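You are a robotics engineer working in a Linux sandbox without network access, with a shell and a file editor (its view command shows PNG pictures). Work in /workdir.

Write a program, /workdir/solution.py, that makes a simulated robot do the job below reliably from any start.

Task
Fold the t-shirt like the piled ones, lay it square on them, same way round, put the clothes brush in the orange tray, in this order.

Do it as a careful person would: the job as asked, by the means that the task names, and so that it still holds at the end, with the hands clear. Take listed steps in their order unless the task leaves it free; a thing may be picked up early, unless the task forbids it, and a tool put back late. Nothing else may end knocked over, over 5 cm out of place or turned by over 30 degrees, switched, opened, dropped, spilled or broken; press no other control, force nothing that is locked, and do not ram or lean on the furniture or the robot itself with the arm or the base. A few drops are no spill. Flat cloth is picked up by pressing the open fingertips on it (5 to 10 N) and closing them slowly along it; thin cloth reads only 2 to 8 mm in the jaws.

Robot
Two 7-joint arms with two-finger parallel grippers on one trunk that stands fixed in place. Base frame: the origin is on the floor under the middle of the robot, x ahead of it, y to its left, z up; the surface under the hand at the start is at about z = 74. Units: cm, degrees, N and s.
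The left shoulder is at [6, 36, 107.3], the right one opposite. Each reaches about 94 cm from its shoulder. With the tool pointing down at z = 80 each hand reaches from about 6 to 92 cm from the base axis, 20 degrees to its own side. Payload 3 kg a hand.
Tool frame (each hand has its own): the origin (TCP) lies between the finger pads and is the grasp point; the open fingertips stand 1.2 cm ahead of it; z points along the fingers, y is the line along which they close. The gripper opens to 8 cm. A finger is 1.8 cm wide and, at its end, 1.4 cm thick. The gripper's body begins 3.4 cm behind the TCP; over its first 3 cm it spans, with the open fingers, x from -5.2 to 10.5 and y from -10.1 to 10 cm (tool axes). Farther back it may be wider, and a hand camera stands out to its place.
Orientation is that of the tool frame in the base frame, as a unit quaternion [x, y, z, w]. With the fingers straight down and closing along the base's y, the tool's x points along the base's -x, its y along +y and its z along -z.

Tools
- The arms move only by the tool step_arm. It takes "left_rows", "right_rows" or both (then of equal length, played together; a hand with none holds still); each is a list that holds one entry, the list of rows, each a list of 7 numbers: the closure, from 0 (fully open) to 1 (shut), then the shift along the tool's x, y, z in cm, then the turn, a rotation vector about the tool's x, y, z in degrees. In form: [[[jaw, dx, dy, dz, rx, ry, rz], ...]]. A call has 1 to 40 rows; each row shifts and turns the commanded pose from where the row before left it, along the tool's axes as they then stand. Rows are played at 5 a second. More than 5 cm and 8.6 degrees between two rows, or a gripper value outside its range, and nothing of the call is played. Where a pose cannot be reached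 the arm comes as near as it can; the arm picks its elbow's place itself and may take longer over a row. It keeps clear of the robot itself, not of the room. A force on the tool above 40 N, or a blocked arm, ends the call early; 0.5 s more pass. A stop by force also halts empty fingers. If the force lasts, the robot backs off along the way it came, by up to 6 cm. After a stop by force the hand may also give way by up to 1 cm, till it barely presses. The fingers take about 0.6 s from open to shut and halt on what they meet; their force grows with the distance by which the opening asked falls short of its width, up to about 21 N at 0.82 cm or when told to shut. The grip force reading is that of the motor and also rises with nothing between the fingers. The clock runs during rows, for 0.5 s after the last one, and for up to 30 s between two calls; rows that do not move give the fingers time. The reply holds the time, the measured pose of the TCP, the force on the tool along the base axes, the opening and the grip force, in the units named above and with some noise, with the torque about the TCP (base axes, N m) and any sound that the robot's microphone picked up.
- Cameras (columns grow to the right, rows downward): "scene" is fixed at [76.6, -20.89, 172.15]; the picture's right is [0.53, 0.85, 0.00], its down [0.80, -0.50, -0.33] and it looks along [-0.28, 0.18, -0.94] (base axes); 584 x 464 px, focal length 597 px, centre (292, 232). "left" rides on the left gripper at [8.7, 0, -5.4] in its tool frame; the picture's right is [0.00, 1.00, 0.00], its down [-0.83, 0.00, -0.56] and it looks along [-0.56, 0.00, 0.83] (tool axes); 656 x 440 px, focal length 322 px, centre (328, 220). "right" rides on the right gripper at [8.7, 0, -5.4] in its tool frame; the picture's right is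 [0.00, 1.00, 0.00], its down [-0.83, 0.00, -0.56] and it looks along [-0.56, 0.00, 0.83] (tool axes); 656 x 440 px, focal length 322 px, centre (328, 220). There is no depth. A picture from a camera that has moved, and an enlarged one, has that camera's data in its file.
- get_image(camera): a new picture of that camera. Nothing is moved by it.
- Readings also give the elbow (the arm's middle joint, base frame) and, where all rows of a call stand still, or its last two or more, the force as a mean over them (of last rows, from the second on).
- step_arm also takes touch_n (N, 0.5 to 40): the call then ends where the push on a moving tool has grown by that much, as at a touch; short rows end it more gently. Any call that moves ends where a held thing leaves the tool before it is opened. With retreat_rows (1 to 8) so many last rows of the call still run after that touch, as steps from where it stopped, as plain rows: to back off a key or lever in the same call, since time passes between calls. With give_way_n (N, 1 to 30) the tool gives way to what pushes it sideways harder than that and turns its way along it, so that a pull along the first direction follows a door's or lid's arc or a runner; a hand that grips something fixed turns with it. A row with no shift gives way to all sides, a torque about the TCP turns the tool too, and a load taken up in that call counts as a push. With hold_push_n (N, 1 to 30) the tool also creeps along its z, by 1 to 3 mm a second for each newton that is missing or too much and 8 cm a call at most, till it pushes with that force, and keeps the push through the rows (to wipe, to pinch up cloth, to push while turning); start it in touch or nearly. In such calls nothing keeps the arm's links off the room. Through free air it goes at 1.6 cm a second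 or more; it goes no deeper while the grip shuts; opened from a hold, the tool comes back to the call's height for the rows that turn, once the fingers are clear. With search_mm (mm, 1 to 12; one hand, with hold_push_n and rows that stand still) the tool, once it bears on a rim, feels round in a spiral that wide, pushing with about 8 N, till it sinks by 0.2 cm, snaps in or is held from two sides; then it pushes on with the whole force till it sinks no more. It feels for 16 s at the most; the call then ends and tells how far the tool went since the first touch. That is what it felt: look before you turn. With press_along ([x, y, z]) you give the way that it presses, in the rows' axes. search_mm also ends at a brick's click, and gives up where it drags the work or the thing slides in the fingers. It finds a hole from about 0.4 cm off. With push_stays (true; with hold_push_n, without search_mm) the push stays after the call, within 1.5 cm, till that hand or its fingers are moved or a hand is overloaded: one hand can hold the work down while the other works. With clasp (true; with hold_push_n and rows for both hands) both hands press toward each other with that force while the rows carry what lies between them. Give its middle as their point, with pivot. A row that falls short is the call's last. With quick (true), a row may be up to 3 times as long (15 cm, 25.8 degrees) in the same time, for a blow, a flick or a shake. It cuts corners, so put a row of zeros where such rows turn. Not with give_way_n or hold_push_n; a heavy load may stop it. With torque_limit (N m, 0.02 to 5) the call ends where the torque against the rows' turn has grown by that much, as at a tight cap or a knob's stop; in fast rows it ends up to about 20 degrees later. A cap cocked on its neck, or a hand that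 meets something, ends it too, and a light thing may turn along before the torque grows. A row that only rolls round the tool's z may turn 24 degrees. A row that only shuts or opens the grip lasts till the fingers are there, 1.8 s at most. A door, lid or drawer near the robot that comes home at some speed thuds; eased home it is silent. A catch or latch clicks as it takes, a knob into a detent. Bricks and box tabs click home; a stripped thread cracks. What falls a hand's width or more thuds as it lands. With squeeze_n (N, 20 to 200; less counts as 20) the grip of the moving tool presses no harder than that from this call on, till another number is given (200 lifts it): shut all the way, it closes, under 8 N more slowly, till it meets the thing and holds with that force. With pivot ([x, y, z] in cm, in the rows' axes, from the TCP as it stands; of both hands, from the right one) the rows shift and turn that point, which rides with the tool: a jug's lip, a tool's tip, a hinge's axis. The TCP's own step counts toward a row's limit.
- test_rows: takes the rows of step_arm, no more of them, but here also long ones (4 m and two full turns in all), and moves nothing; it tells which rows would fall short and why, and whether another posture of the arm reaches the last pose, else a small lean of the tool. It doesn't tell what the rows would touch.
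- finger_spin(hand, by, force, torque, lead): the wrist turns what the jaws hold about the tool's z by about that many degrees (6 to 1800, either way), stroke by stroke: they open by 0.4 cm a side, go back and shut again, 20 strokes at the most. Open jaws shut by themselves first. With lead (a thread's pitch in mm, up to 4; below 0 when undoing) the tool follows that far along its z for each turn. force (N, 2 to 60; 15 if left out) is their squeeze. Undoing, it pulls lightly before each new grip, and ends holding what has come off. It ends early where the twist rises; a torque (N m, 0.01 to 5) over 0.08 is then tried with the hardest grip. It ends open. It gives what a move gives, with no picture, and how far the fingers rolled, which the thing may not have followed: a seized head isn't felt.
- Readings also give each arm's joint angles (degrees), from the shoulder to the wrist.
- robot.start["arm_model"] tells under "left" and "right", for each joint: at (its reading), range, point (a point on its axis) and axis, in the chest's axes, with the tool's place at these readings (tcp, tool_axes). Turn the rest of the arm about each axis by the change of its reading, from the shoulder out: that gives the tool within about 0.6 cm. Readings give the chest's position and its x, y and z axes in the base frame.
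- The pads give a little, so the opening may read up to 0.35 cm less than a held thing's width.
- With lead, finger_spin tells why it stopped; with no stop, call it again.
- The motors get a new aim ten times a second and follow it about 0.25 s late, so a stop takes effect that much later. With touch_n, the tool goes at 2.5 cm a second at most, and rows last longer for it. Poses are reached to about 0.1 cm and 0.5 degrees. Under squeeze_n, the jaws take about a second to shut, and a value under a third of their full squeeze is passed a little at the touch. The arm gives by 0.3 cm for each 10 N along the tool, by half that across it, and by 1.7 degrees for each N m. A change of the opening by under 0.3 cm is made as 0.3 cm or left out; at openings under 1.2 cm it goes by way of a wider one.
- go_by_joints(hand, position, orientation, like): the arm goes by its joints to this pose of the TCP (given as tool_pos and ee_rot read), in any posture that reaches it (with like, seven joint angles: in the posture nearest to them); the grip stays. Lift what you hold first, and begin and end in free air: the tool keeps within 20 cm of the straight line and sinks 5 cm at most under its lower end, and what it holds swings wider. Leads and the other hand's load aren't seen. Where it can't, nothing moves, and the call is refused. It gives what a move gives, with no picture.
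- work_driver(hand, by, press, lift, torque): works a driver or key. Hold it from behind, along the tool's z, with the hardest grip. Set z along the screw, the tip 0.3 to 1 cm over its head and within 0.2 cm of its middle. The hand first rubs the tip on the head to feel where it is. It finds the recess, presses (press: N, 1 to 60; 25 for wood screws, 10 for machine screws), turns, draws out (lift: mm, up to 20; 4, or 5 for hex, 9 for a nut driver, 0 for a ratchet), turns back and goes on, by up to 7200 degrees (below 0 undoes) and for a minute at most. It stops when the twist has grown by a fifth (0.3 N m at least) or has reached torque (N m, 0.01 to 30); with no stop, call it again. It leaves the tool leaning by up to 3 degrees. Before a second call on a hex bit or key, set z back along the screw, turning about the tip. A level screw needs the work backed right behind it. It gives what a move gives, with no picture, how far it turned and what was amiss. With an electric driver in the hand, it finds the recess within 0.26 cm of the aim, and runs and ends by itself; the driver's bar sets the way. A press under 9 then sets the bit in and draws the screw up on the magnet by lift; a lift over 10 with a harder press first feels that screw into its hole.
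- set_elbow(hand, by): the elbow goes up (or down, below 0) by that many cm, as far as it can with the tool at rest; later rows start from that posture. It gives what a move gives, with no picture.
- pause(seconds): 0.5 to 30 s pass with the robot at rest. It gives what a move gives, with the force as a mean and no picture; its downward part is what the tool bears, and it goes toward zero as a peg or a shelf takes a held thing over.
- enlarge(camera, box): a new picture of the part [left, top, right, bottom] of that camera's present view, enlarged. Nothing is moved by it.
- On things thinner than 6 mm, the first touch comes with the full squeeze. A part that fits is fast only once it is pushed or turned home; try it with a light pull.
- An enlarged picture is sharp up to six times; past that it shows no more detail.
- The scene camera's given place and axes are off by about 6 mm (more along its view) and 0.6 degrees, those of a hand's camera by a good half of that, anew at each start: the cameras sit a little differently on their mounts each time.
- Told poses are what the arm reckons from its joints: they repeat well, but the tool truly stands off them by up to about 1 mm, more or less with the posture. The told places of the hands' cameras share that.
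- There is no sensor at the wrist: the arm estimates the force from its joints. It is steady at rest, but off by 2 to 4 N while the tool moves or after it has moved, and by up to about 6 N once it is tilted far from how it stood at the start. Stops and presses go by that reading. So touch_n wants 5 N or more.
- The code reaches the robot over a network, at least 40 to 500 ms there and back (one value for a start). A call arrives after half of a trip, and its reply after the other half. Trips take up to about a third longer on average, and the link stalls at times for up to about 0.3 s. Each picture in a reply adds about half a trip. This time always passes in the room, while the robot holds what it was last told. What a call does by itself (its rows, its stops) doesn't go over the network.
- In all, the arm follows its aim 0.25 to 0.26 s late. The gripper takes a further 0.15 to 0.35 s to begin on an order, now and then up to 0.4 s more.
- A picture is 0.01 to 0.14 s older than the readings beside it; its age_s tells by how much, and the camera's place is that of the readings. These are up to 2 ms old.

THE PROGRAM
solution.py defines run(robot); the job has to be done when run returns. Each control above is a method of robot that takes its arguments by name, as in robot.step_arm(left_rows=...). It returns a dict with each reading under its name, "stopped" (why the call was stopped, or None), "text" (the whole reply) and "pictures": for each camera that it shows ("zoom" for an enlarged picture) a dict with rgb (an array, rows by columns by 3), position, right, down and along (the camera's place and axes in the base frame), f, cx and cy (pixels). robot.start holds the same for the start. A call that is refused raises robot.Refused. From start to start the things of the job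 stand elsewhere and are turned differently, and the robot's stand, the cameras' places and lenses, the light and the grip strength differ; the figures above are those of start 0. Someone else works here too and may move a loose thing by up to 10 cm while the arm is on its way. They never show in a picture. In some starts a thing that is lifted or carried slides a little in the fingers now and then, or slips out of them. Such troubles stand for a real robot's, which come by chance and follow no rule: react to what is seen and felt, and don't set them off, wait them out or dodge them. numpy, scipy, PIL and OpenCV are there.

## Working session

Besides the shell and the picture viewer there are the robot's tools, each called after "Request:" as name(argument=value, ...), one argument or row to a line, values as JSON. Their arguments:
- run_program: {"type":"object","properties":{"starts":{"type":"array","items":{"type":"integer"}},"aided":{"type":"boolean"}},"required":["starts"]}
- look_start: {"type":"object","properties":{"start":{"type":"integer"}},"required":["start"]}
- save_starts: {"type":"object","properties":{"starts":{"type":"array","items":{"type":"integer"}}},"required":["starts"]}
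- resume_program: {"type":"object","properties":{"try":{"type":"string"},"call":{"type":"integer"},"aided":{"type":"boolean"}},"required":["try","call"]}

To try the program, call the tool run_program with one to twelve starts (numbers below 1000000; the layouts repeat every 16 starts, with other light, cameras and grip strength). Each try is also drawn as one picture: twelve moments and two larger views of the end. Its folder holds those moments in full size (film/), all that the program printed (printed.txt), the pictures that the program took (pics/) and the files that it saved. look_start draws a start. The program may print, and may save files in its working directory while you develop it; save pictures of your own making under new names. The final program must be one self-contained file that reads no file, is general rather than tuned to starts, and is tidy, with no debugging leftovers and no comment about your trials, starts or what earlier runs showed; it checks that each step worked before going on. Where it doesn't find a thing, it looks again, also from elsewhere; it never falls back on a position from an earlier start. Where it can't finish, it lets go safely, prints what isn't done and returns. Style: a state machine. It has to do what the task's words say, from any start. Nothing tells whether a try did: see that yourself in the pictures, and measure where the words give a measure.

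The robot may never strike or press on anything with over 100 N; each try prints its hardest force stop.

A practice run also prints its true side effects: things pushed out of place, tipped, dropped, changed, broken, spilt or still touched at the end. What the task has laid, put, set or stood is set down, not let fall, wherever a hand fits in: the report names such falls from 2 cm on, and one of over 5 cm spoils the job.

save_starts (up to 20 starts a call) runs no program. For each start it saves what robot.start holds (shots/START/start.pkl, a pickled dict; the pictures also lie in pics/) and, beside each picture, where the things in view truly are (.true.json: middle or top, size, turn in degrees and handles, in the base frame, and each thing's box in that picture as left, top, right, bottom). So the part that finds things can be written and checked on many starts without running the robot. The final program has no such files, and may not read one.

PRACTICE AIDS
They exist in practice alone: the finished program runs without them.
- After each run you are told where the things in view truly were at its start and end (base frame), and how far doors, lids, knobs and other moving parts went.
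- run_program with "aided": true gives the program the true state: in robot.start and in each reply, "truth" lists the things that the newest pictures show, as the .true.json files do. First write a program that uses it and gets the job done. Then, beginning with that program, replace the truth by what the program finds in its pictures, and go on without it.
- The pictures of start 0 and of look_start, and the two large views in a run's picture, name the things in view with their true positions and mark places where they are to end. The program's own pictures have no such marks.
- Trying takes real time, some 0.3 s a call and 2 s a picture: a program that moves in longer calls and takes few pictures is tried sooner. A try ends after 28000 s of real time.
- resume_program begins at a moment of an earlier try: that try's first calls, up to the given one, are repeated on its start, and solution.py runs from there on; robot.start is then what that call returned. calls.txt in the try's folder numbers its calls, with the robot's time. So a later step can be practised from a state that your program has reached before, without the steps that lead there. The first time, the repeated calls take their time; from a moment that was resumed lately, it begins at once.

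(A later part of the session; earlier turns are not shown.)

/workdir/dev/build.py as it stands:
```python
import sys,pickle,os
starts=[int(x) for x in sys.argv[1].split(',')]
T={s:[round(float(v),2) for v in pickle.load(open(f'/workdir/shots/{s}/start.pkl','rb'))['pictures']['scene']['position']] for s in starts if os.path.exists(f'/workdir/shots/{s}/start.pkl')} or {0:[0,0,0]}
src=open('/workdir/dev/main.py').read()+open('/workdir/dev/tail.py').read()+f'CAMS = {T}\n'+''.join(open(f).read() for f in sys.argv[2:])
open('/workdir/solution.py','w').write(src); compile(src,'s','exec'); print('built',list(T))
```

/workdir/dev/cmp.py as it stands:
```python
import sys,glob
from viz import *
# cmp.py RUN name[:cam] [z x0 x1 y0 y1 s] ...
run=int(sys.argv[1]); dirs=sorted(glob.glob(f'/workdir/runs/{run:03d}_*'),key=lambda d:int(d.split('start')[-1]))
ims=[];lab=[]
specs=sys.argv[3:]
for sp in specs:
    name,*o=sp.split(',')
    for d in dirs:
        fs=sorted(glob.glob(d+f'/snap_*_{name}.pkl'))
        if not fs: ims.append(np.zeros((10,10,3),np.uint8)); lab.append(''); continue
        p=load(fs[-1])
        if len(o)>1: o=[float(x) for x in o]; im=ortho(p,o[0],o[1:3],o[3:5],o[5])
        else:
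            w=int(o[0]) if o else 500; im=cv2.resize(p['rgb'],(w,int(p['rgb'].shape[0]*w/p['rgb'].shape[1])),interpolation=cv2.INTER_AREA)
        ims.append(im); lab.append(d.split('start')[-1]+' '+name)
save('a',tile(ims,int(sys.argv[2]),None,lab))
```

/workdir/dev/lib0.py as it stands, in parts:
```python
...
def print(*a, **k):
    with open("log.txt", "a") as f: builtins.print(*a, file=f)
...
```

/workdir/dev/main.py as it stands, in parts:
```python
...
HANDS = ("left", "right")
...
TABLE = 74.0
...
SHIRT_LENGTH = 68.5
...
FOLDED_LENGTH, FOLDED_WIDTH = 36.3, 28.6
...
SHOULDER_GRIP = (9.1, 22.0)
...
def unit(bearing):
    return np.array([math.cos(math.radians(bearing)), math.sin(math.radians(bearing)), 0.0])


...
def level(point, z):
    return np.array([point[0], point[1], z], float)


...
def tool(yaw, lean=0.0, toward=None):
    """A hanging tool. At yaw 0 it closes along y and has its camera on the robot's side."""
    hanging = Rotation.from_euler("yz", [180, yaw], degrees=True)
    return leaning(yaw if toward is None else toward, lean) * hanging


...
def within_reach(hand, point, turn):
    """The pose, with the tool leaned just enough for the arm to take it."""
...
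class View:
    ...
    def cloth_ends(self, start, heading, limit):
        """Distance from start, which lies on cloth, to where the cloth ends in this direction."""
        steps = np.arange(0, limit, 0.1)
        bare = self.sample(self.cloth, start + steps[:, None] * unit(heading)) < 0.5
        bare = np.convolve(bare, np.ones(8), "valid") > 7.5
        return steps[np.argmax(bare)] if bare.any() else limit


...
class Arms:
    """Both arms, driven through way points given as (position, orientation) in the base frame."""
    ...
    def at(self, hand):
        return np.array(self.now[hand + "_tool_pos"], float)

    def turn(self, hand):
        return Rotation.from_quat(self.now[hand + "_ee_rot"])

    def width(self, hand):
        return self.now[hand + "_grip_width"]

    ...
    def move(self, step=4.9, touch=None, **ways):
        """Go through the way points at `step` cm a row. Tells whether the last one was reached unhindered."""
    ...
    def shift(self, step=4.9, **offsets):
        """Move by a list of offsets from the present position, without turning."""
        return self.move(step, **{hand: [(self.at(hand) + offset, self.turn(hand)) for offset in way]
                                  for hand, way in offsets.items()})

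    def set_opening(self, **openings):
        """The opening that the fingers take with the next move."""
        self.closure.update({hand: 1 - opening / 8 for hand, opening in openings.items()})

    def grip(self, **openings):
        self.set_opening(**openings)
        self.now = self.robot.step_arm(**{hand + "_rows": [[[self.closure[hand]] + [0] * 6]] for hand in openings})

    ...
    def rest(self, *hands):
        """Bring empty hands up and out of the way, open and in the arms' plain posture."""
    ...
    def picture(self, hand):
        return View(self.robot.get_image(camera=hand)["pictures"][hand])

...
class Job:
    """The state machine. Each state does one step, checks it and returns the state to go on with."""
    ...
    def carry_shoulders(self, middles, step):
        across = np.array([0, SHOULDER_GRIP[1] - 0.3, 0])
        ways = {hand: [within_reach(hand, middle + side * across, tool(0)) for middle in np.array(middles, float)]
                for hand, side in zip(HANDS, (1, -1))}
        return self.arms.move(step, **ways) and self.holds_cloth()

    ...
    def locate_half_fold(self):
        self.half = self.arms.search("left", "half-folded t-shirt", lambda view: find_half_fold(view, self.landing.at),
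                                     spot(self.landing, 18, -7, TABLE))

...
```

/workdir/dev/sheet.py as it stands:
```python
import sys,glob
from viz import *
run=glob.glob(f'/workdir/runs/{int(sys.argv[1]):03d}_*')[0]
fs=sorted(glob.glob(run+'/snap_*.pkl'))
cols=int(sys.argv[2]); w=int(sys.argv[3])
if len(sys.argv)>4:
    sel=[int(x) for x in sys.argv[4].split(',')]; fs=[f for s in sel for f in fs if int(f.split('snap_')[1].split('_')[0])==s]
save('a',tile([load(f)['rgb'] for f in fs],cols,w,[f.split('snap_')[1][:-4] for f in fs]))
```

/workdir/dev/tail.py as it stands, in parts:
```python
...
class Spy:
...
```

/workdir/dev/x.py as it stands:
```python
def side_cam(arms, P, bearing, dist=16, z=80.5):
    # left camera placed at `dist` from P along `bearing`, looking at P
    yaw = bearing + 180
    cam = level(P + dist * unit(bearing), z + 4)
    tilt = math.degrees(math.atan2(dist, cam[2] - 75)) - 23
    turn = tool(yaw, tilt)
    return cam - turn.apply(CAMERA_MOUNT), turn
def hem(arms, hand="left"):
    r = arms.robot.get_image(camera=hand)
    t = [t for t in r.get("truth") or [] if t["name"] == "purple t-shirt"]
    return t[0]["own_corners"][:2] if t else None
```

```bash
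cd /workdir/dev; python3 sheet.py 43 4 330
```

```text
(no output)
```

View /workdir/tmp/a.png

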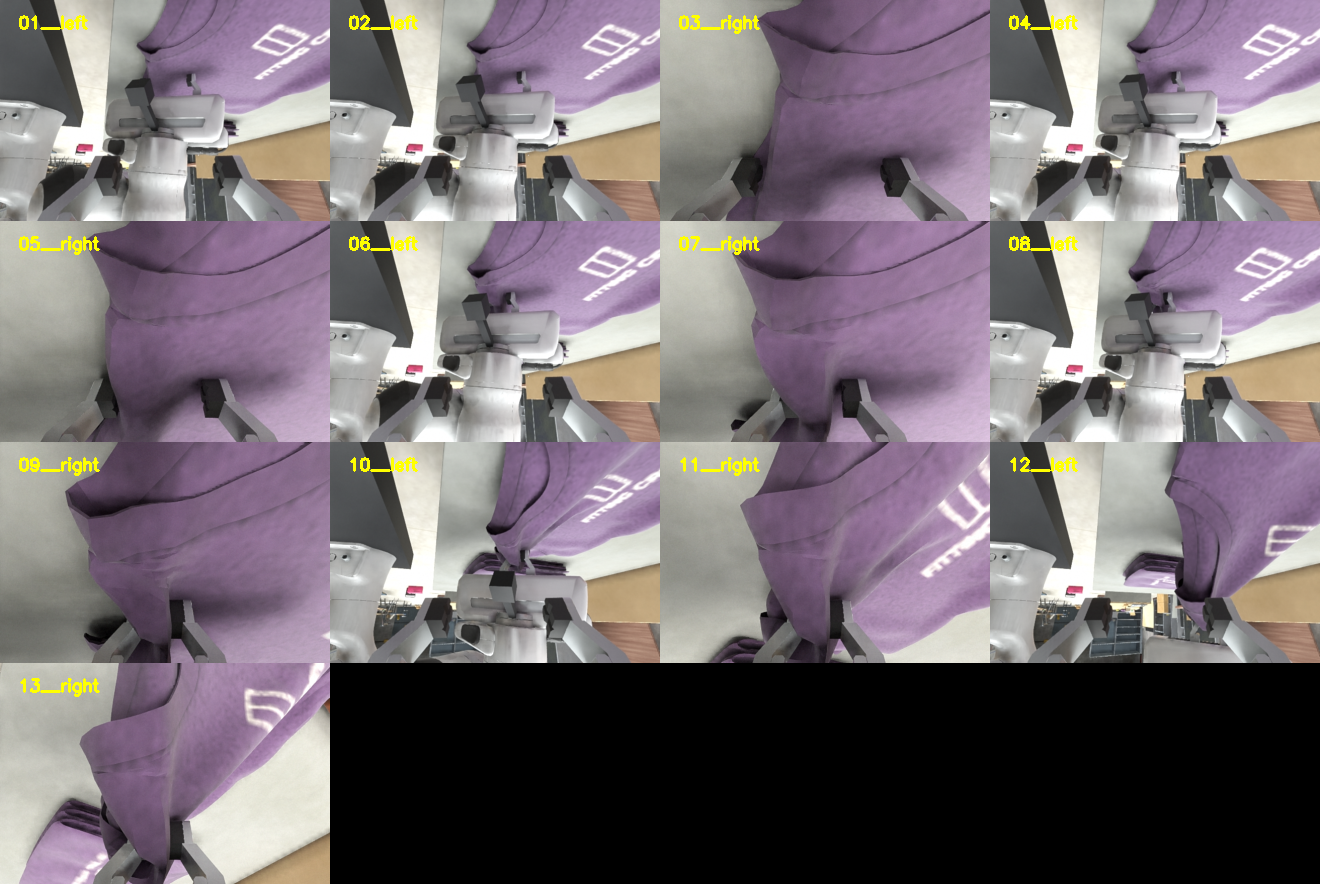

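```bash
cd /workdir; cat > dev/v.py <<'E'
V = {}
def variant(k):
    V["k"] = k
    V["D"] = (12, 14, 16)[k % 3]
    V["lean"], V["push"] = ((5, 8), (8, 9), (2, 9), (5, 12))[k // 3]
def fold_in_half(self):
    arms = self.arms
    x0, y0, _ = (arms.at("left") + arms.at("right")) / 2
    x, y, _ = self.landing.at
    depth = SHOULDER_GRIP[0]
    hanging = TABLE + SHIRT_LENGTH - depth + 0.5
    upright = TABLE + FOLDED_LENGTH - depth + 3.7
    hem, fold = x + 5.5, x + FOLDED_LENGTH + 0.3
    lift = [(x0 + 1, y0, 90), (max(x0 + 3, 44), y0 + 0.27 * (y - y0), 115), (46, y0 + 0.62 * (y - y0), hanging + 2),
            (hem + 3, y, hanging + 5), (hem - 8, y, hanging + 5)]
    lay = [(hem - 6, y, hanging + 1), (hem + 3, y, hanging - 4), (hem + V["D"], y, hanging - 7.5), (fold + 2, y, upright), (fold, y, upright - 3),
           (fold - 9, y, upright - 10), (x + depth + 2, y, TABLE + 7), (x + depth - 2, y, TABLE + 3)]
    ok = self.carry_shoulders(lift, 4)
    arms.robot.pause(seconds=0.6)
    hang = hem_of(arms)
    ok = self.carry_shoulders(lay, 3) and ok
    arms.grip(left=4, right=4)
    arms.rest(*HANDS)
    arms.robot.state = "half"
    self.locate_half_fold()
    print(V, "X", round(x, 1), "ok", ok, "hang", hang, "hem", hem_of(arms), "L", round(self.half.length, 1), "seam", self.half.seam_end[:2].round(1))
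    view = arms.picture("left")
    poses, drifts = {}, {}
    for hand, side in zip(HANDS, (1, -1)):
        inward = -side * 37
        P = level([self.half.seam_end[0] + 4, y + side * 13.3], TABLE + 0.4)
        edge = max(view.cloth_ends(P + a * unit(inward + 90), inward + 180, 9) for a in (-0.9, 0, 0.9))
        P = level(P - (edge + 0.8 - 4) * unit(inward), TABLE + 2.0)
        poses[hand] = within_reach(hand, P, tool(side * 53, V["lean"], inward)); drifts[hand] = 1.5 * unit(inward)
    arms.set_opening(left=8, right=8)
    arms.move(**{h: [(level(p + [0, s * 6, 0], 96), q), (level(p, 84), q), (p, q)] for s, (h, (p, q)) in zip((1, -1), poses.items())})
    rows = {}
    for hand in HANDS:
        d = arms.turn(hand).inv().apply(drifts[hand]) / 6; d[2] = 0
        r = [[0] * 7] * 4
        for i in range(1, 7): r += [[i / 6, *d.tolist(), 0, 0, 0]] + [[i / 6] + [0] * 6] * (2 if i in (2, 4) else 0)
        rows[hand + "_rows"] = [r + [[1] + [0] * 6]]
    t0 = arms.now["time_s"]
    arms.now = arms.robot.step_arm(**rows, hold_push_n=V["push"]); arms.closure = dict.fromkeys(HANDS, 1.0)
    w = [(arms.width(h), arms.at(h).round(2).tolist(), arms.now[h + "_force"][2]) for h in HANDS]
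    arms.robot.state = "pinch"; arms.picture("right")
    arms.shift(3, left=[[8, 0, 18]], right=[[8, 0, 18]])
    arms.robot.state = "lift"
    print(round(arms.now["time_s"] - t0, 1), w, [arms.width(h) for h in HANDS], "hem z", [c[2] for c in hem_of(arms, "scene")]); arms.picture("right")
    self.undone = []
Job.fold_in_half = fold_in_half
def hem_of(arms, cam="scene"):
    r = arms.robot.r.get_image(camera=cam)
    t = [t for t in r.get("truth") or [] if t["name"] == "purple t-shirt"]
    return t[0]["own_corners"][:2] if t else None
E
python3 dev/build.py 0,1,2,3,4,5,6,7,8,9,12,14 dev/v.py
```

```text
built [0, 1, 2, 3, 4, 5, 6, 7, 8, 9, 12, 14]
```

Request:
run_program(
  starts=[0,1,2,3,4,5,6,7,8,9,12,14],
  aided=true,
)

```text
start 0: the program ran to its end; ended at 94 s after 57 calls; force stops 1, the hardest at 40 N; side effects: none; picture: runs/044_start0/film.png
truly, at the start (base frame, cm): purple t-shirt middle [63.6, -33.6, 75.1], its own corners (two of the hem, then the upper outer ends) [[61.9, -19.8, 77.4], [93.6, -29.3, 74.2], [54.4, -3.1, 74.1], [64.2, -67.0, 74.1]], the middle of its top edge [42.0, -39.3, 74.2], 53% lying open; clothes brush middle [58.6, 3.2, 75.8], turned 172.0 degrees; crew tray top [77.0, 10.0, 74.4], turned -90.0 degrees; orange tray middle [77.0, 10.0, 75.7], turned -90.0 degrees
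truly, at the end (base frame, cm): purple t-shirt middle [54.0, 9.4, 74.8], its own corners (two of the hem, then the upper outer ends) [[37.8, -14.6, 74.8], [37.0, 31.9, 74.2], [53.0, 33.2, 74.4], [55.2, -12.5, 75.0]], the middle of its top edge [41.1, 8.8, 74.6], 48% lying open; clothes brush middle [81.3, 28.5, 75.9], turned 90.0 degrees; crew tray top [77.0, 10.0, 74.4], turned -90.0 degrees; orange tray middle [77.0, 10.0, 75.7], turned -90.0 degrees
{'k': 0, 'D': 12, 'lean': 5, 'push': 8} X 34.8 ok True hang [[34.6, -14.0, 77.8], [35.7, 32.0, 77.4]] hem [[38.0, -14.7, 74.8], [37.5, 31.7, 74.2]] L 35.6 seam [38.2 -8.1]
3.9 [(5.88, [39.68, 25.07, 75.61], -1.8), (6.02, [39.99, -5.13, 75.61], 2.5)] [0.0, 0.0] hem z [74.8, 74.2]
The job is done.

start 1: the program ran to its end; ended at 95 s after 56 calls; force stops 1, the hardest at 40 N; side effects: crew tee is still touched; picture: runs/044_start1/film.png
truly, at the start (base frame, cm): purple t-shirt middle [48.0, -17.5, 75.1], its own corners (two of the hem, then the upper outer ends) [[46.2, -3.7, 77.4], [77.9, -13.1, 74.2], [38.7, 12.9, 74.1], [48.8, -50.9, 74.1]], the middle of its top edge [26.4, -23.4, 74.2], 53% lying open; clothes brush middle [41.1, 28.7, 75.8], turned 164.0 degrees; crew tray top [62.0, 25.0, 74.4], turned -90.0 degrees; orange tray middle [62.0, 25.0, 75.7], turned -90.0 degrees
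truly, at the end (base frame, cm): purple t-shirt middle [48.2, 10.0, 81.4], its own corners (two of the hem, then the upper outer ends) [[39.3, -4.0, 90.4], [39.4, 26.4, 90.6], [44.4, 30.4, 78.2], [46.5, -7.8, 81.6]], the middle of its top edge [37.9, 10.1, 91.0], 31% lying open; clothes brush middle [71.1, 43.4, 75.8], turned 90.0 degrees; crew tray top [62.0, 25.0, 74.4], turned -90.0 degrees; orange tray middle [62.0, 25.0, 75.7], turned -90.0 degrees
{'k': 1, 'D': 14, 'lean': 5, 'push': 8} X 28.0 ok True hang [[28.2, -12.8, 77.5], [31.7, 31.3, 77.4]] hem [[31.9, -12.2, 74.4], [32.0, 31.7, 74.3]] L 34.7 seam [32.  -2.1]
6.5 [(0.4, [33.97, 25.13, 75.8], 11.1), (0.57, [33.89, -4.19, 75.57], 8.6)] [0.4, 0.53] hem z [90.4, 90.6]
The job is done.

start 2: the program ran to its end; ended at 78 s after 47 calls; force stops 1, the hardest at 40 N; side effects: crew tee is still touched; picture: runs/044_start2/film.png
truly, at the start (base frame, cm): purple t-shirt middle [61.8, -19.4, 75.1], its own corners (two of the hem, then the upper outer ends) [[60.0, -5.6, 77.4], [91.7, -15.1, 74.2], [52.6, 11.1, 74.1], [62.4, -52.8, 74.1]], the middle of its top edge [40.2, -25.2, 74.2], 53% lying open; clothes brush middle [63.0, 28.0, 75.8], turned -25.0 degrees; crew tray top [77.0, 25.0, 74.4], turned -90.0 degrees
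truly, at the end (base frame, cm): purple t-shirt middle [55.1, 11.2, 78.0], its own corners (two of the hem, then the upper outer ends) [[38.5, -8.9, 75.3], [47.6, 23.6, 86.6], [52.1, 30.6, 78.6], [50.1, -10.5, 74.5]], the middle of its top edge [42.2, 16.2, 83.5], 39% lying open; clothes brush middle [80.4, 43.2, 75.8], turned -90.0 degrees; crew tray top [77.0, 25.0, 74.4], turned -90.0 degrees; orange tray middle [77.0, 25.0, 75.7], turned -90.0 degrees
{'k': 2, 'D': 16, 'lean': 5, 'push': 8} X 34.7 ok True hang [[35.3, -13.0, 77.4], [36.9, 31.9, 77.5]] hem [[40.5, -14.0, 74.2], [40.0, 33.0, 74.2]] L 36.7 seam [37.8 -2. ]
4.9 [(3.31, [41.28, 23.94, 75.48], 5.0), (2.35, [41.78, -2.73, 75.59], 2.2)] [0.41, 0.0] hem z [75.3, 86.7]
The job is done.

start 3: the program ran to its end; ended at 88 s after 47 calls; force stops 1, the hardest at 40 N; side effects: none; picture: runs/044_start3/film.png
truly, at the start (base frame, cm): purple t-shirt middle [63.1, -28.2, 75.1], its own corners (two of the hem, then the upper outer ends) [[61.2, -14.4, 77.4], [93.0, -23.7, 74.2], [53.7, 2.2, 74.1], [64.0, -61.6, 74.1]], the middle of its top edge [41.5, -34.2, 74.2], 53% lying open; clothes brush middle [47.3, 12.5, 75.8], turned -86.0 degrees; crew tray top [77.0, 15.0, 74.4], turned -90.0 degrees; orange tray middle [77.0, 15.0, 75.7], turned -90.0 degrees
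truly, at the end (base frame, cm): purple t-shirt middle [53.2, 10.0, 74.7], its own corners (two of the hem, then the upper outer ends) [[36.1, -13.6, 74.2], [37.7, 30.3, 74.4], [52.3, 31.9, 74.1], [54.7, -10.4, 74.5]], the middle of its top edge [37.5, 10.7, 74.6], 50% lying open; clothes brush middle [81.1, 33.1, 75.8], turned -89.0 degrees; crew tray top [77.0, 15.0, 74.4], turned -90.0 degrees; orange tray middle [77.0, 15.0, 75.7], turned -90.0 degrees
{'k': 3, 'D': 12, 'lean': 8, 'push': 9} X 34.3 ok True hang [[39.1, -13.4, 77.7], [40.5, 31.7, 77.8]] hem [[36.2, -13.4, 74.3], [37.9, 30.4, 74.7]] L 37.3 seam [35.7  4.7]
4.2 [(5.18, [38.45, 24.62, 75.9], 2.1), (5.29, [38.66, -3.6, 75.74], 0.7)] [0.0, 0.0] hem z [74.2, 74.4]
The job is done.

start 4: the program ran to its end; ended at 84 s after 47 calls; force stops 1, the hardest at 40 N; side effects: crew tee is still touched; picture: runs/044_start4/film.png
truly, at the start (base frame, cm): purple t-shirt middle [55.3, -23.1, 75.1], its own corners (two of the hem, then the upper outer ends) [[53.7, -9.2, 77.4], [85.3, -19.0, 74.2], [46.4, 7.5, 74.1], [55.7, -56.5, 74.1]], the middle of its top edge [33.6, -28.7, 74.2], 53% lying open; clothes brush middle [48.0, 19.1, 75.8], turned 22.0 degrees; crew tray top [72.0, 20.0, 74.4], turned -90.0 degrees; orange tray middle [72.0, 20.0, 75.7], turned -90.0 degrees
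truly, at the end (base frame, cm): purple t-shirt middle [51.0, 9.1, 80.6], its own corners (two of the hem, then the upper outer ends) [[44.0, -2.3, 89.1], [44.7, 21.8, 88.6], [49.3, 28.7, 79.6], [51.0, -9.4, 80.0]], the middle of its top edge [40.1, 9.0, 90.6], 33% lying open; clothes brush middle [76.1, 37.5, 75.8], turned 90.0 degrees; crew tray top [72.0, 20.0, 74.4], turned -90.0 degrees; orange tray middle [72.0, 20.0, 75.7], turned -90.0 degrees
{'k': 4, 'D': 14, 'lean': 8, 'push': 9} X 29.9 ok True hang [[31.8, -13.1, 77.8], [34.2, 30.1, 78.2]] hem [[34.9, -14.3, 74.2], [35.8, 30.3, 74.2]] L 35.5 seam [33.7 -4.3]
7.6 [(0.29, [36.71, 24.12, 75.84], 1.7), (0.42, [36.53, -3.44, 75.6], 4.2)] [0.29, 0.41] hem z [89.1, 88.6]
The job is done.

start 5: the program ran to its end; ended at 88 s after 47 calls; force stops 0; side effects: crew tee is still touched; picture: runs/044_start5/film.png
truly, at the start (base frame, cm): purple t-shirt middle [51.8, -19.4, 75.1], its own corners (two of the hem, then the upper outer ends) [[50.1, -5.6, 77.4], [81.7, -15.1, 74.2], [42.6, 11.1, 74.1], [52.4, -52.8, 74.1]], the middle of its top edge [30.2, -25.2, 74.2], 53% lying open; clothes brush middle [55.6, 33.0, 75.8], turned 79.0 degrees; crew tray top [67.0, 25.0, 74.4], turned -90.0 degrees; orange tray middle [67.0, 25.0, 75.7], turned -90.0 degrees
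truly, at the end (base frame, cm): purple t-shirt middle [49.7, 10.8, 80.4], its own corners (two of the hem, then the upper outer ends) [[42.6, -2.2, 87.3], [40.5, 23.3, 84.6], [48.6, 29.6, 79.6], [42.5, -6.0, 77.4]], the middle of its top edge [38.5, 11.9, 90.1], 33% lying open; clothes brush middle [71.1, 43.1, 75.8], turned 90.0 degrees; crew tray top [67.0, 25.0, 74.4], turned -90.0 degrees; orange tray middle [67.0, 25.0, 75.7], turned -90.0 degrees
{'k': 5, 'D': 16, 'lean': 8, 'push': 9} X 28.0 ok True hang [[30.9, -11.1, 77.5], [31.3, 33.2, 78.1]] hem [[35.2, -13.3, 74.2], [35.1, 32.5, 74.2]] L 36.9 seam [31.4 -1. ]
7.0 [(0.47, [35.48, 23.43, 75.78], 9.4), (0.47, [35.77, -2.45, 75.58], 7.8)] [0.43, 0.43] hem z [87.3, 84.6]
The job is done.

start 6: the program ran to its end; ended at 93 s after 62 calls; force stops 1, the hardest at 40 N; side effects: none; picture: runs/044_start6/film.png
truly, at the start (base frame, cm): purple t-shirt middle [56.8, -29.4, 75.1], its own corners (two of the hem, then the upper outer ends) [[55.0, -15.6, 77.4], [86.7, -25.1, 74.2], [47.6, 1.1, 74.1], [57.4, -62.8, 74.1]], the middle of its top edge [35.2, -35.2, 74.2], 53% lying open; clothes brush middle [46.6, 9.2, 75.8], turned -176.0 degrees; crew tray top [72.0, 15.0, 74.4], turned -90.0 degrees; orange tray middle [72.0, 15.0, 75.7], turned -90.0 degrees
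truly, at the end (base frame, cm): purple t-shirt middle [56.8, -29.4, 75.1], its own corners (two of the hem, then the upper outer ends) [[55.0, -15.6, 77.4], [86.7, -25.1, 74.2], [47.6, 1.1, 74.1], [57.4, -62.8, 74.1]], the middle of its top edge [35.2, -35.2, 74.2], 53% lying open; clothes brush middle [72.1, 15.0, 76.2], turned -90.0 degrees; crew tray top [72.1, 15.0, 74.4], turned -90.0 degrees
Trouble in grip_shoulders: stopped in row 4 (right hand): the force on the tool passed its limit at 40 N (the readings are from after the stop); the commanded pose is now the measured one
Not done: fold the t-shirt; lay it square on the pile

start 7: the program ran to its end; ended at 73 s after 47 calls; force stops 0; side effects: crew tee is still touched; picture: runs/044_start7/film.png
truly, at the start (base frame, cm): purple t-shirt middle [61.8, -24.4, 75.1], its own corners (two of the hem, then the upper outer ends) [[60.1, -10.6, 77.4], [91.7, -20.1, 74.2], [52.6, 6.1, 74.1], [62.4, -57.8, 74.1]], the middle of its top edge [40.2, -30.2, 74.2], 53% lying open; clothes brush middle [60.7, 17.6, 75.8], turned -176.0 degrees; crew tray top [77.0, 20.0, 74.4], turned -90.0 degrees; orange tray middle [77.0, 20.0, 75.7], turned -90.0 degrees
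truly, at the end (base frame, cm): purple t-shirt middle [54.4, 10.2, 81.8], its own corners (two of the hem, then the upper outer ends) [[45.8, -2.6, 90.0], [48.2, 26.1, 90.5], [53.7, 29.0, 80.9], [52.8, -10.8, 79.6]], the middle of its top edge [45.0, 10.2, 92.3], 30% lying open; clothes brush middle [81.2, 38.3, 75.8], turned -91.0 degrees; crew tray top [77.0, 20.0, 74.4], turned -90.0 degrees; orange tray middle [77.0, 20.0, 75.7], turned -90.0 degrees
{'k': 7, 'D': 14, 'lean': 2, 'push': 9} X 34.6 ok True hang [[34.6, -12.4, 77.2], [35.2, 33.3, 77.8]] hem [[38.0, -13.2, 74.2], [39.5, 31.2, 74.3]] L 36.5 seam [37.4  7.6]
5.7 [(0.67, [41.01, 23.96, 75.59], 9.5), (0.49, [41.13, -2.93, 75.57], 8.6)] [0.65, 0.49] hem z [90.0, 90.4]
The job is done.

start 8: the program ran to its end; ended at 74 s after 47 calls; force stops 0; side effects: crew tee is still touched; picture: runs/044_start8/film.png
truly, at the start (base frame, cm): purple t-shirt middle [55.5, -27.8, 75.1], its own corners (two of the hem, then the upper outer ends) [[53.8, -14.0, 77.4], [85.5, -23.6, 74.2], [46.4, 2.7, 74.1], [56.0, -61.2, 74.1]], the middle of its top edge [33.9, -33.5, 74.2], 53% lying open; clothes brush middle [41.2, 13.8, 75.8], turned -49.0 degrees; crew tray top [72.0, 15.0, 74.4], turned -90.0 degrees; orange tray middle [72.0, 15.0, 75.7], turned -90.0 degrees
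truly, at the end (base frame, cm): purple t-shirt middle [51.7, 11.1, 80.4], its own corners (two of the hem, then the upper outer ends) [[43.1, -1.7, 84.3], [43.1, 23.7, 82.8], [51.2, 29.5, 80.2], [46.8, -9.5, 78.1]], the middle of its top edge [40.0, 12.3, 90.8], 35% lying open; clothes brush middle [75.5, 32.0, 75.8], turned -90.0 degrees; crew tray top [72.0, 15.0, 74.4], turned -90.0 degrees; orange tray middle [72.0, 15.0, 75.7], turned -90.0 degrees
{'k': 8, 'D': 16, 'lean': 2, 'push': 9} X 30.1 ok True hang [[35.4, -11.5, 78.0], [36.2, 34.0, 78.6]] hem [[38.1, -12.5, 74.2], [38.7, 33.8, 74.1]] L 37.4 seam [32.6 -1.6]
6.2 [(0.39, [37.45, 22.75, 75.76], 12.2), (0.63, [36.93, -2.53, 75.55], 9.4)] [0.37, 0.59] hem z [84.3, 83.0]
The job is done.

start 9: the program ran to its end; ended at 91 s after 47 calls; force stops 2, the hardest at 40 N; side effects: none; picture: runs/044_start9/film.png
truly, at the start (base frame, cm): purple t-shirt middle [56.8, -19.4, 75.1], its own corners (two of the hem, then the upper outer ends) [[55.0, -5.6, 77.4], [86.7, -15.1, 74.2], [47.6, 11.1, 74.1], [57.4, -52.8, 74.1]], the middle of its top edge [35.2, -25.2, 74.2], 53% lying open; clothes brush middle [55.2, 24.8, 75.8], turned 75.0 degrees; crew tray top [72.0, 25.0, 74.4], turned -90.0 degrees; orange tray middle [72.0, 25.0, 75.7], turned -90.0 degrees
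truly, at the end (base frame, cm): purple t-shirt middle [48.3, 10.3, 74.7], its own corners (two of the hem, then the upper outer ends) [[32.2, -13.5, 74.2], [31.9, 32.6, 74.2], [47.6, 33.2, 74.6], [45.9, -12.9, 74.4]], the middle of its top edge [31.6, 9.6, 74.7], 49% lying open; clothes brush middle [76.1, 43.1, 75.8], turned 90.0 degrees; crew tray top [72.0, 25.0, 74.4], turned -90.0 degrees; orange tray middle [72.0, 25.0, 75.7], turned -90.0 degrees
{'k': 9, 'D': 12, 'lean': 5, 'push': 12} X 29.8 ok True hang [[29.8, -12.4, 77.6], [30.4, 32.5, 77.5]] hem [[32.9, -13.7, 75.1], [32.2, 32.5, 74.2]] L 34.7 seam [33.5 -3.1]
5.1 [(5.28, [34.05, 25.92, 75.76], 0.0), (5.02, [34.56, -4.87, 75.61], 0.3)] [0.0, 0.0] hem z [74.2, 74.2]
The job is done.

start 12: the program ran to its end; ended at 126 s after 71 calls; force stops 1, the hardest at 40 N; side effects: none; picture: runs/044_start12/film.png
truly, at the start (base frame, cm): purple t-shirt middle [51.8, -34.4, 75.1], its own corners (two of the hem, then the upper outer ends) [[50.1, -20.6, 77.4], [81.7, -30.1, 74.2], [42.6, -3.9, 74.1], [52.4, -67.8, 74.1]], the middle of its top edge [30.2, -40.2, 74.2], 53% lying open; clothes brush middle [38.6, 11.5, 75.8], turned -23.0 degrees; crew tray top [67.0, 10.0, 74.4], turned -90.0 degrees; orange tray middle [67.0, 10.0, 75.7], turned -90.0 degrees
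truly, at the end (base frame, cm): purple t-shirt middle [47.7, 9.4, 74.8], its own corners (two of the hem, then the upper outer ends) [[33.0, -14.7, 74.2], [33.1, 31.9, 74.1], [46.6, 30.8, 74.5], [46.3, -15.2, 74.1]], the middle of its top edge [30.2, 10.4, 74.2], 48% lying open; clothes brush middle [71.2, 27.3, 75.8], turned -90.0 degrees; crew tray top [67.0, 10.0, 74.4], turned -90.0 degrees; orange tray middle [67.0, 10.0, 75.7], turned -90.0 degrees
{'k': 10, 'D': 14, 'lean': 5, 'push': 12} X 28.0 ok True hang [[29.3, -12.7, 77.1], [31.1, 32.7, 78.1]] hem [[33.0, -14.6, 74.2], [33.2, 31.9, 74.1]] L 35.6 seam [30.9 -2.7]
4.5 [(5.3, [33.73, 22.83, 75.87], 0.1), (5.3, [34.21, -4.94, 75.5], 2.5)] [0.0, 0.0] hem z [74.2, 74.1]
The job is done.

start 14: the program ran to its end; ended at 86 s after 56 calls; force stops 1, the hardest at 40 N; side effects: none; picture: runs/044_start14/film.png
truly, at the start (base frame, cm): purple t-shirt middle [61.8, -24.4, 75.1], its own corners (two of the hem, then the upper outer ends) [[60.0, -10.6, 77.4], [91.7, -20.1, 74.2], [52.6, 6.1, 74.1], [62.4, -57.8, 74.1]], the middle of its top edge [40.2, -30.2, 74.2], 53% lying open; clothes brush middle [47.9, 17.1, 75.8], turned -75.0 degrees; crew tray top [77.0, 20.0, 74.4], turned -90.0 degrees; orange tray middle [77.0, 20.0, 75.7], turned -90.0 degrees
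truly, at the end (base frame, cm): purple t-shirt middle [55.2, 9.3, 74.7], its own corners (two of the hem, then the upper outer ends) [[42.0, -14.8, 74.2], [41.6, 32.3, 74.1], [52.3, 29.5, 74.5], [54.1, -9.9, 74.5]], the middle of its top edge [36.6, 10.2, 74.2], 50% lying open; clothes brush middle [80.8, 38.2, 75.8], turned -90.0 degrees; crew tray top [77.0, 20.0, 74.4], turned -90.0 degrees; orange tray middle [77.0, 20.0, 75.7], turned -90.0 degrees
{'k': 11, 'D': 16, 'lean': 5, 'push': 12} X 34.4 ok True hang [[39.1, -13.6, 77.9], [40.5, 30.9, 77.5]] hem [[42.1, -14.7, 74.2], [41.6, 32.2, 74.1]] L 37.6 seam [37.4 -2.4]
4.0 [(5.31, [41.09, 23.86, 75.54], 1.5), (5.36, [40.08, -3.74, 75.58], 1.6)] [0.0, 0.0] hem z [74.2, 74.1]
The job is done.
```

```bash
cd /workdir/dev; python3 cmp.py 44 4 half_left,75,22,82,-28,42,4.6
```

```text
(no output)
```

View /workdir/tmp/a.png

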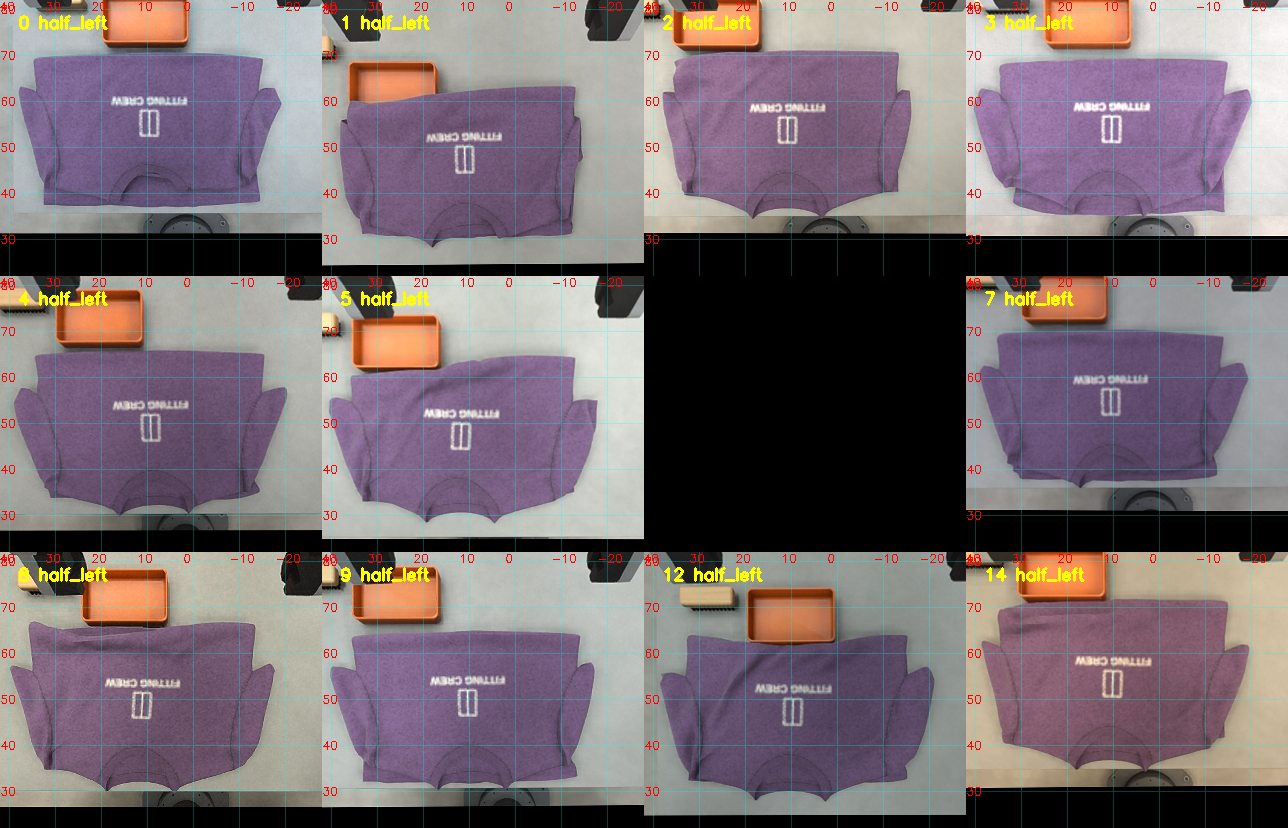

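```bash
cd /workdir; for s in 0 1 2 3 4 9 12 14 6; do echo start $s; grep -B2 "STOP.*limit" runs/044_start$s/log.txt | cut -c1-185; done; head -c 1500 runs/044_start6/calls.txt; ls runs/044_start6
```

```text
start 0
(588) 50 step 89.7 l:[39.3,25.2,75.9] F=-0.3 w=7.96 j=[9,19,8,164,6,-7,64] r:[39.6,-5.3,76.1] F=1.4 w=7.96 j=[29,25,8,145,-27,6,116]
(619) 51 step 91.6 l:[39.7,25.1,75.6] F=-1.8 w=5.88 j=[11,20,7,163,7,-7,64] r:[40.0,-5.1,75.6] F=2.5 w=6.02 j=[30,26,7,144,-27,6,116]
(619)    STOP stopped in row 7 (left hand): the force on the tool passed its limit at 40 N (the readings are from after the 
start 1
(588) 46 step 82.8 l:[49.5,3.6,118.0] F=-0.2 w=8.01 j=[15,8,19,91,8,98,34] r:[46.0,-40.0,106.0] F=-0.4 w=4.0 j=[-7,-25,1,146,0,59,-6]
(604) 49 step 88.2 l:[32.8,26.3,75.9] F=6.3 w=8.01 j=[10,14,6,161,68,26,1] r:[32.6,-5.2,76.1] F=0.0 w=8.01 j=[47,22,-1,154,-17,0,116]
(604)    STOP stopped in row 14 (left hand): the force on the tool passed its limit at 40 N (the readings are from after the
start 2
(637) 40 step 73.2 l:[40.5,24.5,76.0] F=1.3 w=7.99 j=[10,19,7,161,1,-5,69] r:[41.1,-3.3,76.0] F=0.5 w=7.99 j=[30,27,8,140,-26,8,116]
(667) 41 step 76.0 l:[41.3,23.9,75.5] F=5.0 w=3.31 j=[13,21,5,159,2,-4,69] r:[41.8,-2.7,75.6] F=2.2 w=2.35 j=[31,29,8,139,-26,8,116]
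(667)    STOP stopped in row 11 (left hand): the force on the tool passed its limit at 40 N (the readings are from after the
start 3
(652) 40 step 83.3 l:[38.2,24.9,76.1] F=-1.0 w=8.01 j=[12,17,12,156,75,13,0] r:[38.2,-4.0,76.0] F=-0.9 w=7.98 j=[42,25,-1,147,-21,0,116]
(668) 41 step 85.3 l:[38.5,24.6,75.9] F=2.1 w=5.18 j=[12,18,11,155,73,12,2] r:[38.7,-3.6,75.7] F=0.7 w=5.29 j=[42,26,0,145,-21,1,115]
(668)    STOP stopped in row 8 (right hand): the force on the tool passed its limit at 40 N (the readings are from after the
start 4
(564) 37 step 70.0 l:[51.2,3.6,118.0] F=-2.2 w=7.99 j=[15,11,19,88,7,98,34] r:[46.0,-40.0,106.0] F=1.0 w=3.96 j=[-5,-25,0,146,0,59,-6]
(577) 40 step 75.5 l:[35.5,25.2,76.2] F=3.7 w=7.99 j=[9,15,7,158,69,26,0] r:[35.2,-4.4,76.2] F=1.2 w=7.97 j=[47,23,-3,151,-17,-2,114]
(577)    STOP stopped in row 13 (left hand): the force on the tool passed its limit at 40 N (the readings are from after the
start 9
(633) 37 step 78.8 l:[51.2,3.5,117.9] F=-1.3 w=7.99 j=[15,11,19,87,7,99,35] r:[46.0,-40.0,106.1] F=0.0 w=4.03 j=[-5,-25,0,146,0,59,-6]
(651) 40 step 84.8 l:[33.8,26.2,75.9] F=4.2 w=7.99 j=[9,15,7,160,66,26,2] r:[34.3,-5.2,75.8] F=1.4 w=8.01 j=[44,23,0,152,-20,1,116]
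(651)    STOP stopped in row 14 (left hand): the force on the tool passed its limit at 40 N (the readings are from after the
(681) 41 step 87.0 l:[34.0,25.9,75.8] F=0.0 w=5.28 j=[10,15,7,159,65,26,4] r:[34.6,-4.9,75.6] F=0.3 w=5.02 j=[43,23,1,150,-19,3,116]
(681)    STOP stopped in row 7 (left hand): the force on the tool passed its limit at 40 N (the readings are from after the 
start 12
(639) 64 step 120.7 l:[33.8,23.0,76.0] F=-0.7 w=8.0 j=[12,15,10,159,71,24,4] r:[33.9,-5.2,76.0] F=0.8 w=8.0 j=[45,22,-1,152,-20,1,117]
(673) 65 step 122.8 l:[33.7,22.8,75.9] F=0.1 w=5.3 j=[12,16,10,159,70,24,6] r:[34.2,-4.9,75.5] F=2.5 w=5.3 j=[44,24,0,151,-20,1,116]
(673)    STOP stopped in row 7 (right hand): the force on the tool passed its limit at 40 N (the readings are from after the
start 14
(573) 49 step 81.4 l:[40.9,24.0,75.9] F=-0.4 w=7.97 j=[11,20,7,161,2,-5,68] r:[40.0,-3.8,76.1] F=0.4 w=7.96 j=[30,26,8,142,-29,7,119]
(600) 50 step 83.4 l:[41.1,23.9,75.5] F=1.5 w=5.31 j=[14,21,5,160,3,-4,69] r:[40.1,-3.7,75.6] F=1.6 w=5.36 j=[29,27,9,141,-28,9,118]
(600)    STOP stopped in row 7 (left hand): the force on the tool passed its limit at 40 N (the readings are from after the 
start 6
(58) 25 step 39.1 l:[40.1,-12.9,88.1] F=-1.4 w=4.75 j=[31,25,25,117,-16,41,46] r:[44.0,-56.8,88.0] F=0.5 w=4.81 j=[-8,2,-20,150,1,28,-59]
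(71) 28 step 41.1 l:[40.0,-12.8,76.1] F=-1.1 w=4.75 j=[36,40,18,114,-24,30,51] r:[44.0,-56.8,76.3] F=5.3 w=4.81 j=[-15,23,-10,147,18,11,-72]
(71)    STOP stopped in row 4 (right hand): the force on the tool passed its limit at 40 N (the readings are from after the
1 2.4 s go_by_joints
2 3.4 s go_by_joints
3 4.9 s step_arm
4 5.0 s get_image
5 5.3 s get_image
6 7.7 s step_arm
7 7.8 s get_image
8 9.1 s step_arm
9 9.2 s get_image
10 12.2 s step_arm
11 12.3 s get_image
12 13.4 s step_arm
13 15.5 s step_arm
14 17.4 s step_arm
15 22.4 s step_arm
16 22.5 s get_image
17 25.5 s step_arm
18 26.7 s step_arm
19 28.3 s step_arm
20 31.9 s step_arm
21 32.0 s get_image
22 34.1 s go_by_joints
23 35.1 s step_arm
24 35.2 s get_image
25 39.1 s step_arm
26 39.2 s get_image
27 39.4 s get_image
28 41.1 s step_arm
29 43.4 s step_arm
30 45.4 s go_by_joints
31 48.0 s go_by_joints
32 50.6 s step_arm
33 50.7 s get_image
34 52.3 s step_arm
35 52.4 s get_image
36 55.9 s step_arm
37 56.0 s get_image
38 57.2 s step_arm
39 59.3 s step_arm
40 61.0 s step_arm
41 63.4 s step_arm
42 63.5 s get_image
43 66.3 s step_arm
44 67.5 s step_arm
45 69.1 s step_arm
46 71.9 s step_arm
47 72.0 s get_image
48 73.9 s step_arm
49 73.9 s get_image
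50 74.8 s step_arm
51 74.9 s get_image
52 78.8 s step_arm
53 78.9 s get_image
54 80.9 s step_arm
55 81.0 s get_image
56 82.1 s step_arm
57 84.4 s step_arm
58 85.6 s step_arm
59 87.2 s step_arm
60 90.0 s step_arm
61 90.1 s get_image
62 92.9 s go_by_joints
calls.txt
film
film.png
log.txt
pics
printed.txt
snap_01_survey_right.pkl
snap_02_survey_right.pkl
snap_03_survey_left.pkl
snap_04_clear_brush_left.pkl
snap_05_clear_brush_left.pkl
snap_06_clear_brush_left.pkl
snap_07_clear_brush_left.pkl
snap_08_grip_shoulders_right.pkl
snap_09_grip_shoulders_left.pkl
snap_10_grip_shoulders_right.pkl
snap_11_stow_brush_left.pkl
snap_12_stow_brush_left.pkl
snap_13_stow_brush_left.pkl
snap_14_stow_brush_left.pkl
snap_15_check_brush_left.pkl
snap_16_stow_brush_left.pkl
snap_17_stow_brush_left.pkl
snap_18_stow_brush_left.pkl
snap_19_stow_brush_left.pkl
snap_20_check_brush_left.pkl
solution.py
```

```bash
cd /workdir; cat > dev/v.py <<'E'
def run(robot):
    arms = Arms(Spy(robot)); arms.closure = {"left": 0.25, "right": 0.0}
    P, q = arms.at("right"), arms.turn("right"); L, ql = arms.at("left"), arms.turn("left")
    q = tool(-52, 3, 38); ql = tool(-244, 3, 206)
    arms.move(2, right=[(level(P - 0.7 * unit(38), 77), q)], left=[(level(L, 77), ql)])
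    arms.move(0.5, right=[(level(arms.at("right"), 75.25), q)], left=[(level(L, 75.2), ql)])
    r = arms.now; print("pressed", r["stopped"], [(r[h + "_tool_pos"], r[h + "_force"]) for h in HANDS])
    rows = {}
    for hand, drift in (("left", 0.1 * unit(206)), ("right", 1.7 * unit(38))):
        d = (arms.turn(hand).inv().apply(drift) / 8).tolist()
        rows[hand + "_rows"] = [[[c, *d, 0, 0, 0] for c in np.linspace(arms.closure[hand], 1, 9)[1:].tolist()] + [[1] + [0] * 6]]
    t = r["time_s"]; arms.now = r = robot.step_arm(**rows); arms.closure = dict.fromkeys(HANDS, 1.0)
    print("closed", r["time_s"] - t, r["stopped"], [(r[h + "_tool_pos"], r[h + "_force"], arms.width(h)) for h in HANDS]); hem(arms, "right")
    arms.shift(3, right=[[3, 0, 7]], left=[[3, 0, 7]]); print(arms.width("left"), arms.width("right"), hem(arms)); hem(arms, "right"); hem(arms, "scene")
    arms.shift(3, right=[[5, 0, 10]], left=[[5, 0, 10]]); print(arms.width("left"), arms.width("right"), hem(arms)); hem(arms, "right"); hem(arms, "scene")
E
python3 dev/build.py 5 dev/x.py dev/v.py
```

```text
built [5]
```

Request:
resume_program(
  try="042_start5",
  call=64,
  aided=true,
)

```text
start 5: the program ran to its end; ended at 154 s after 12 calls; force stops 0; side effects: crew pile was pushed out of place; crew tee is still touched; picture: runs/045_start5/film.png
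truly, at the start (base frame, cm): purple t-shirt middle [51.8, -19.4, 75.1], its own corners (two of the hem, then the upper outer ends) [[50.1, -5.6, 77.4], [81.7, -15.1, 74.2], [42.6, 11.1, 74.1], [52.4, -52.8, 74.1]], the middle of its top edge [30.2, -25.2, 74.2], 53% lying open; clothes brush middle [55.6, 33.0, 75.8], turned 79.0 degrees; crew tray top [67.0, 25.0, 74.4], turned -90.0 degrees; orange tray middle [67.0, 25.0, 75.7], turned -90.0 degrees
truly, at the end (base frame, cm): purple t-shirt middle [53.8, 6.7, 81.3], its own corners (two of the hem, then the upper outer ends) [[41.6, -4.9, 86.8], [38.3, 20.1, 74.2], [49.7, 24.5, 74.6], [52.6, -6.6, 74.6]], the middle of its top edge [38.0, 2.5, 83.1], 31% lying open; clothes brush middle [71.1, 43.0, 75.8], turned 90.0 degrees; crew tray top [67.0, 25.0, 74.4], turned -90.0 degrees; orange tray middle [67.0, 25.0, 75.7], turned -90.0 degrees; folded purple t-shirt middle [55.3, -35.1, 78.9], turned -91.0 degrees; folded purple t-shirt middle [55.4, -34.6, 76.9], turned -90.0 degrees; folded purple t-shirt middle [54.8, -35.0, 75.0], turned -92.0 degrees
pressed None [([60.86, -1.43, 75.61], [-1.9, 1.3, 8.7]), ([34.77, -3.09, 75.61], [-1.0, -1.1, 6.6])]
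closed 3.3000000000000114 None [([60.76, -1.56, 75.62], [-2.7, -0.2, 8.8], 0.68), ([36.35, -2.09, 75.55], [4.3, 1.3, 6.5], 1.4)]
0.65 0.72 [[36.5, -4.7, 77.0], [35.7, 29.9, 74.2]]
0.65 0.72 [[41.5, -4.8, 86.8], [38.3, 20.1, 74.2]]
```

```bash
cd /workdir/dev; python3 sheet.py 45 4 330
```

```text
(no output)
```

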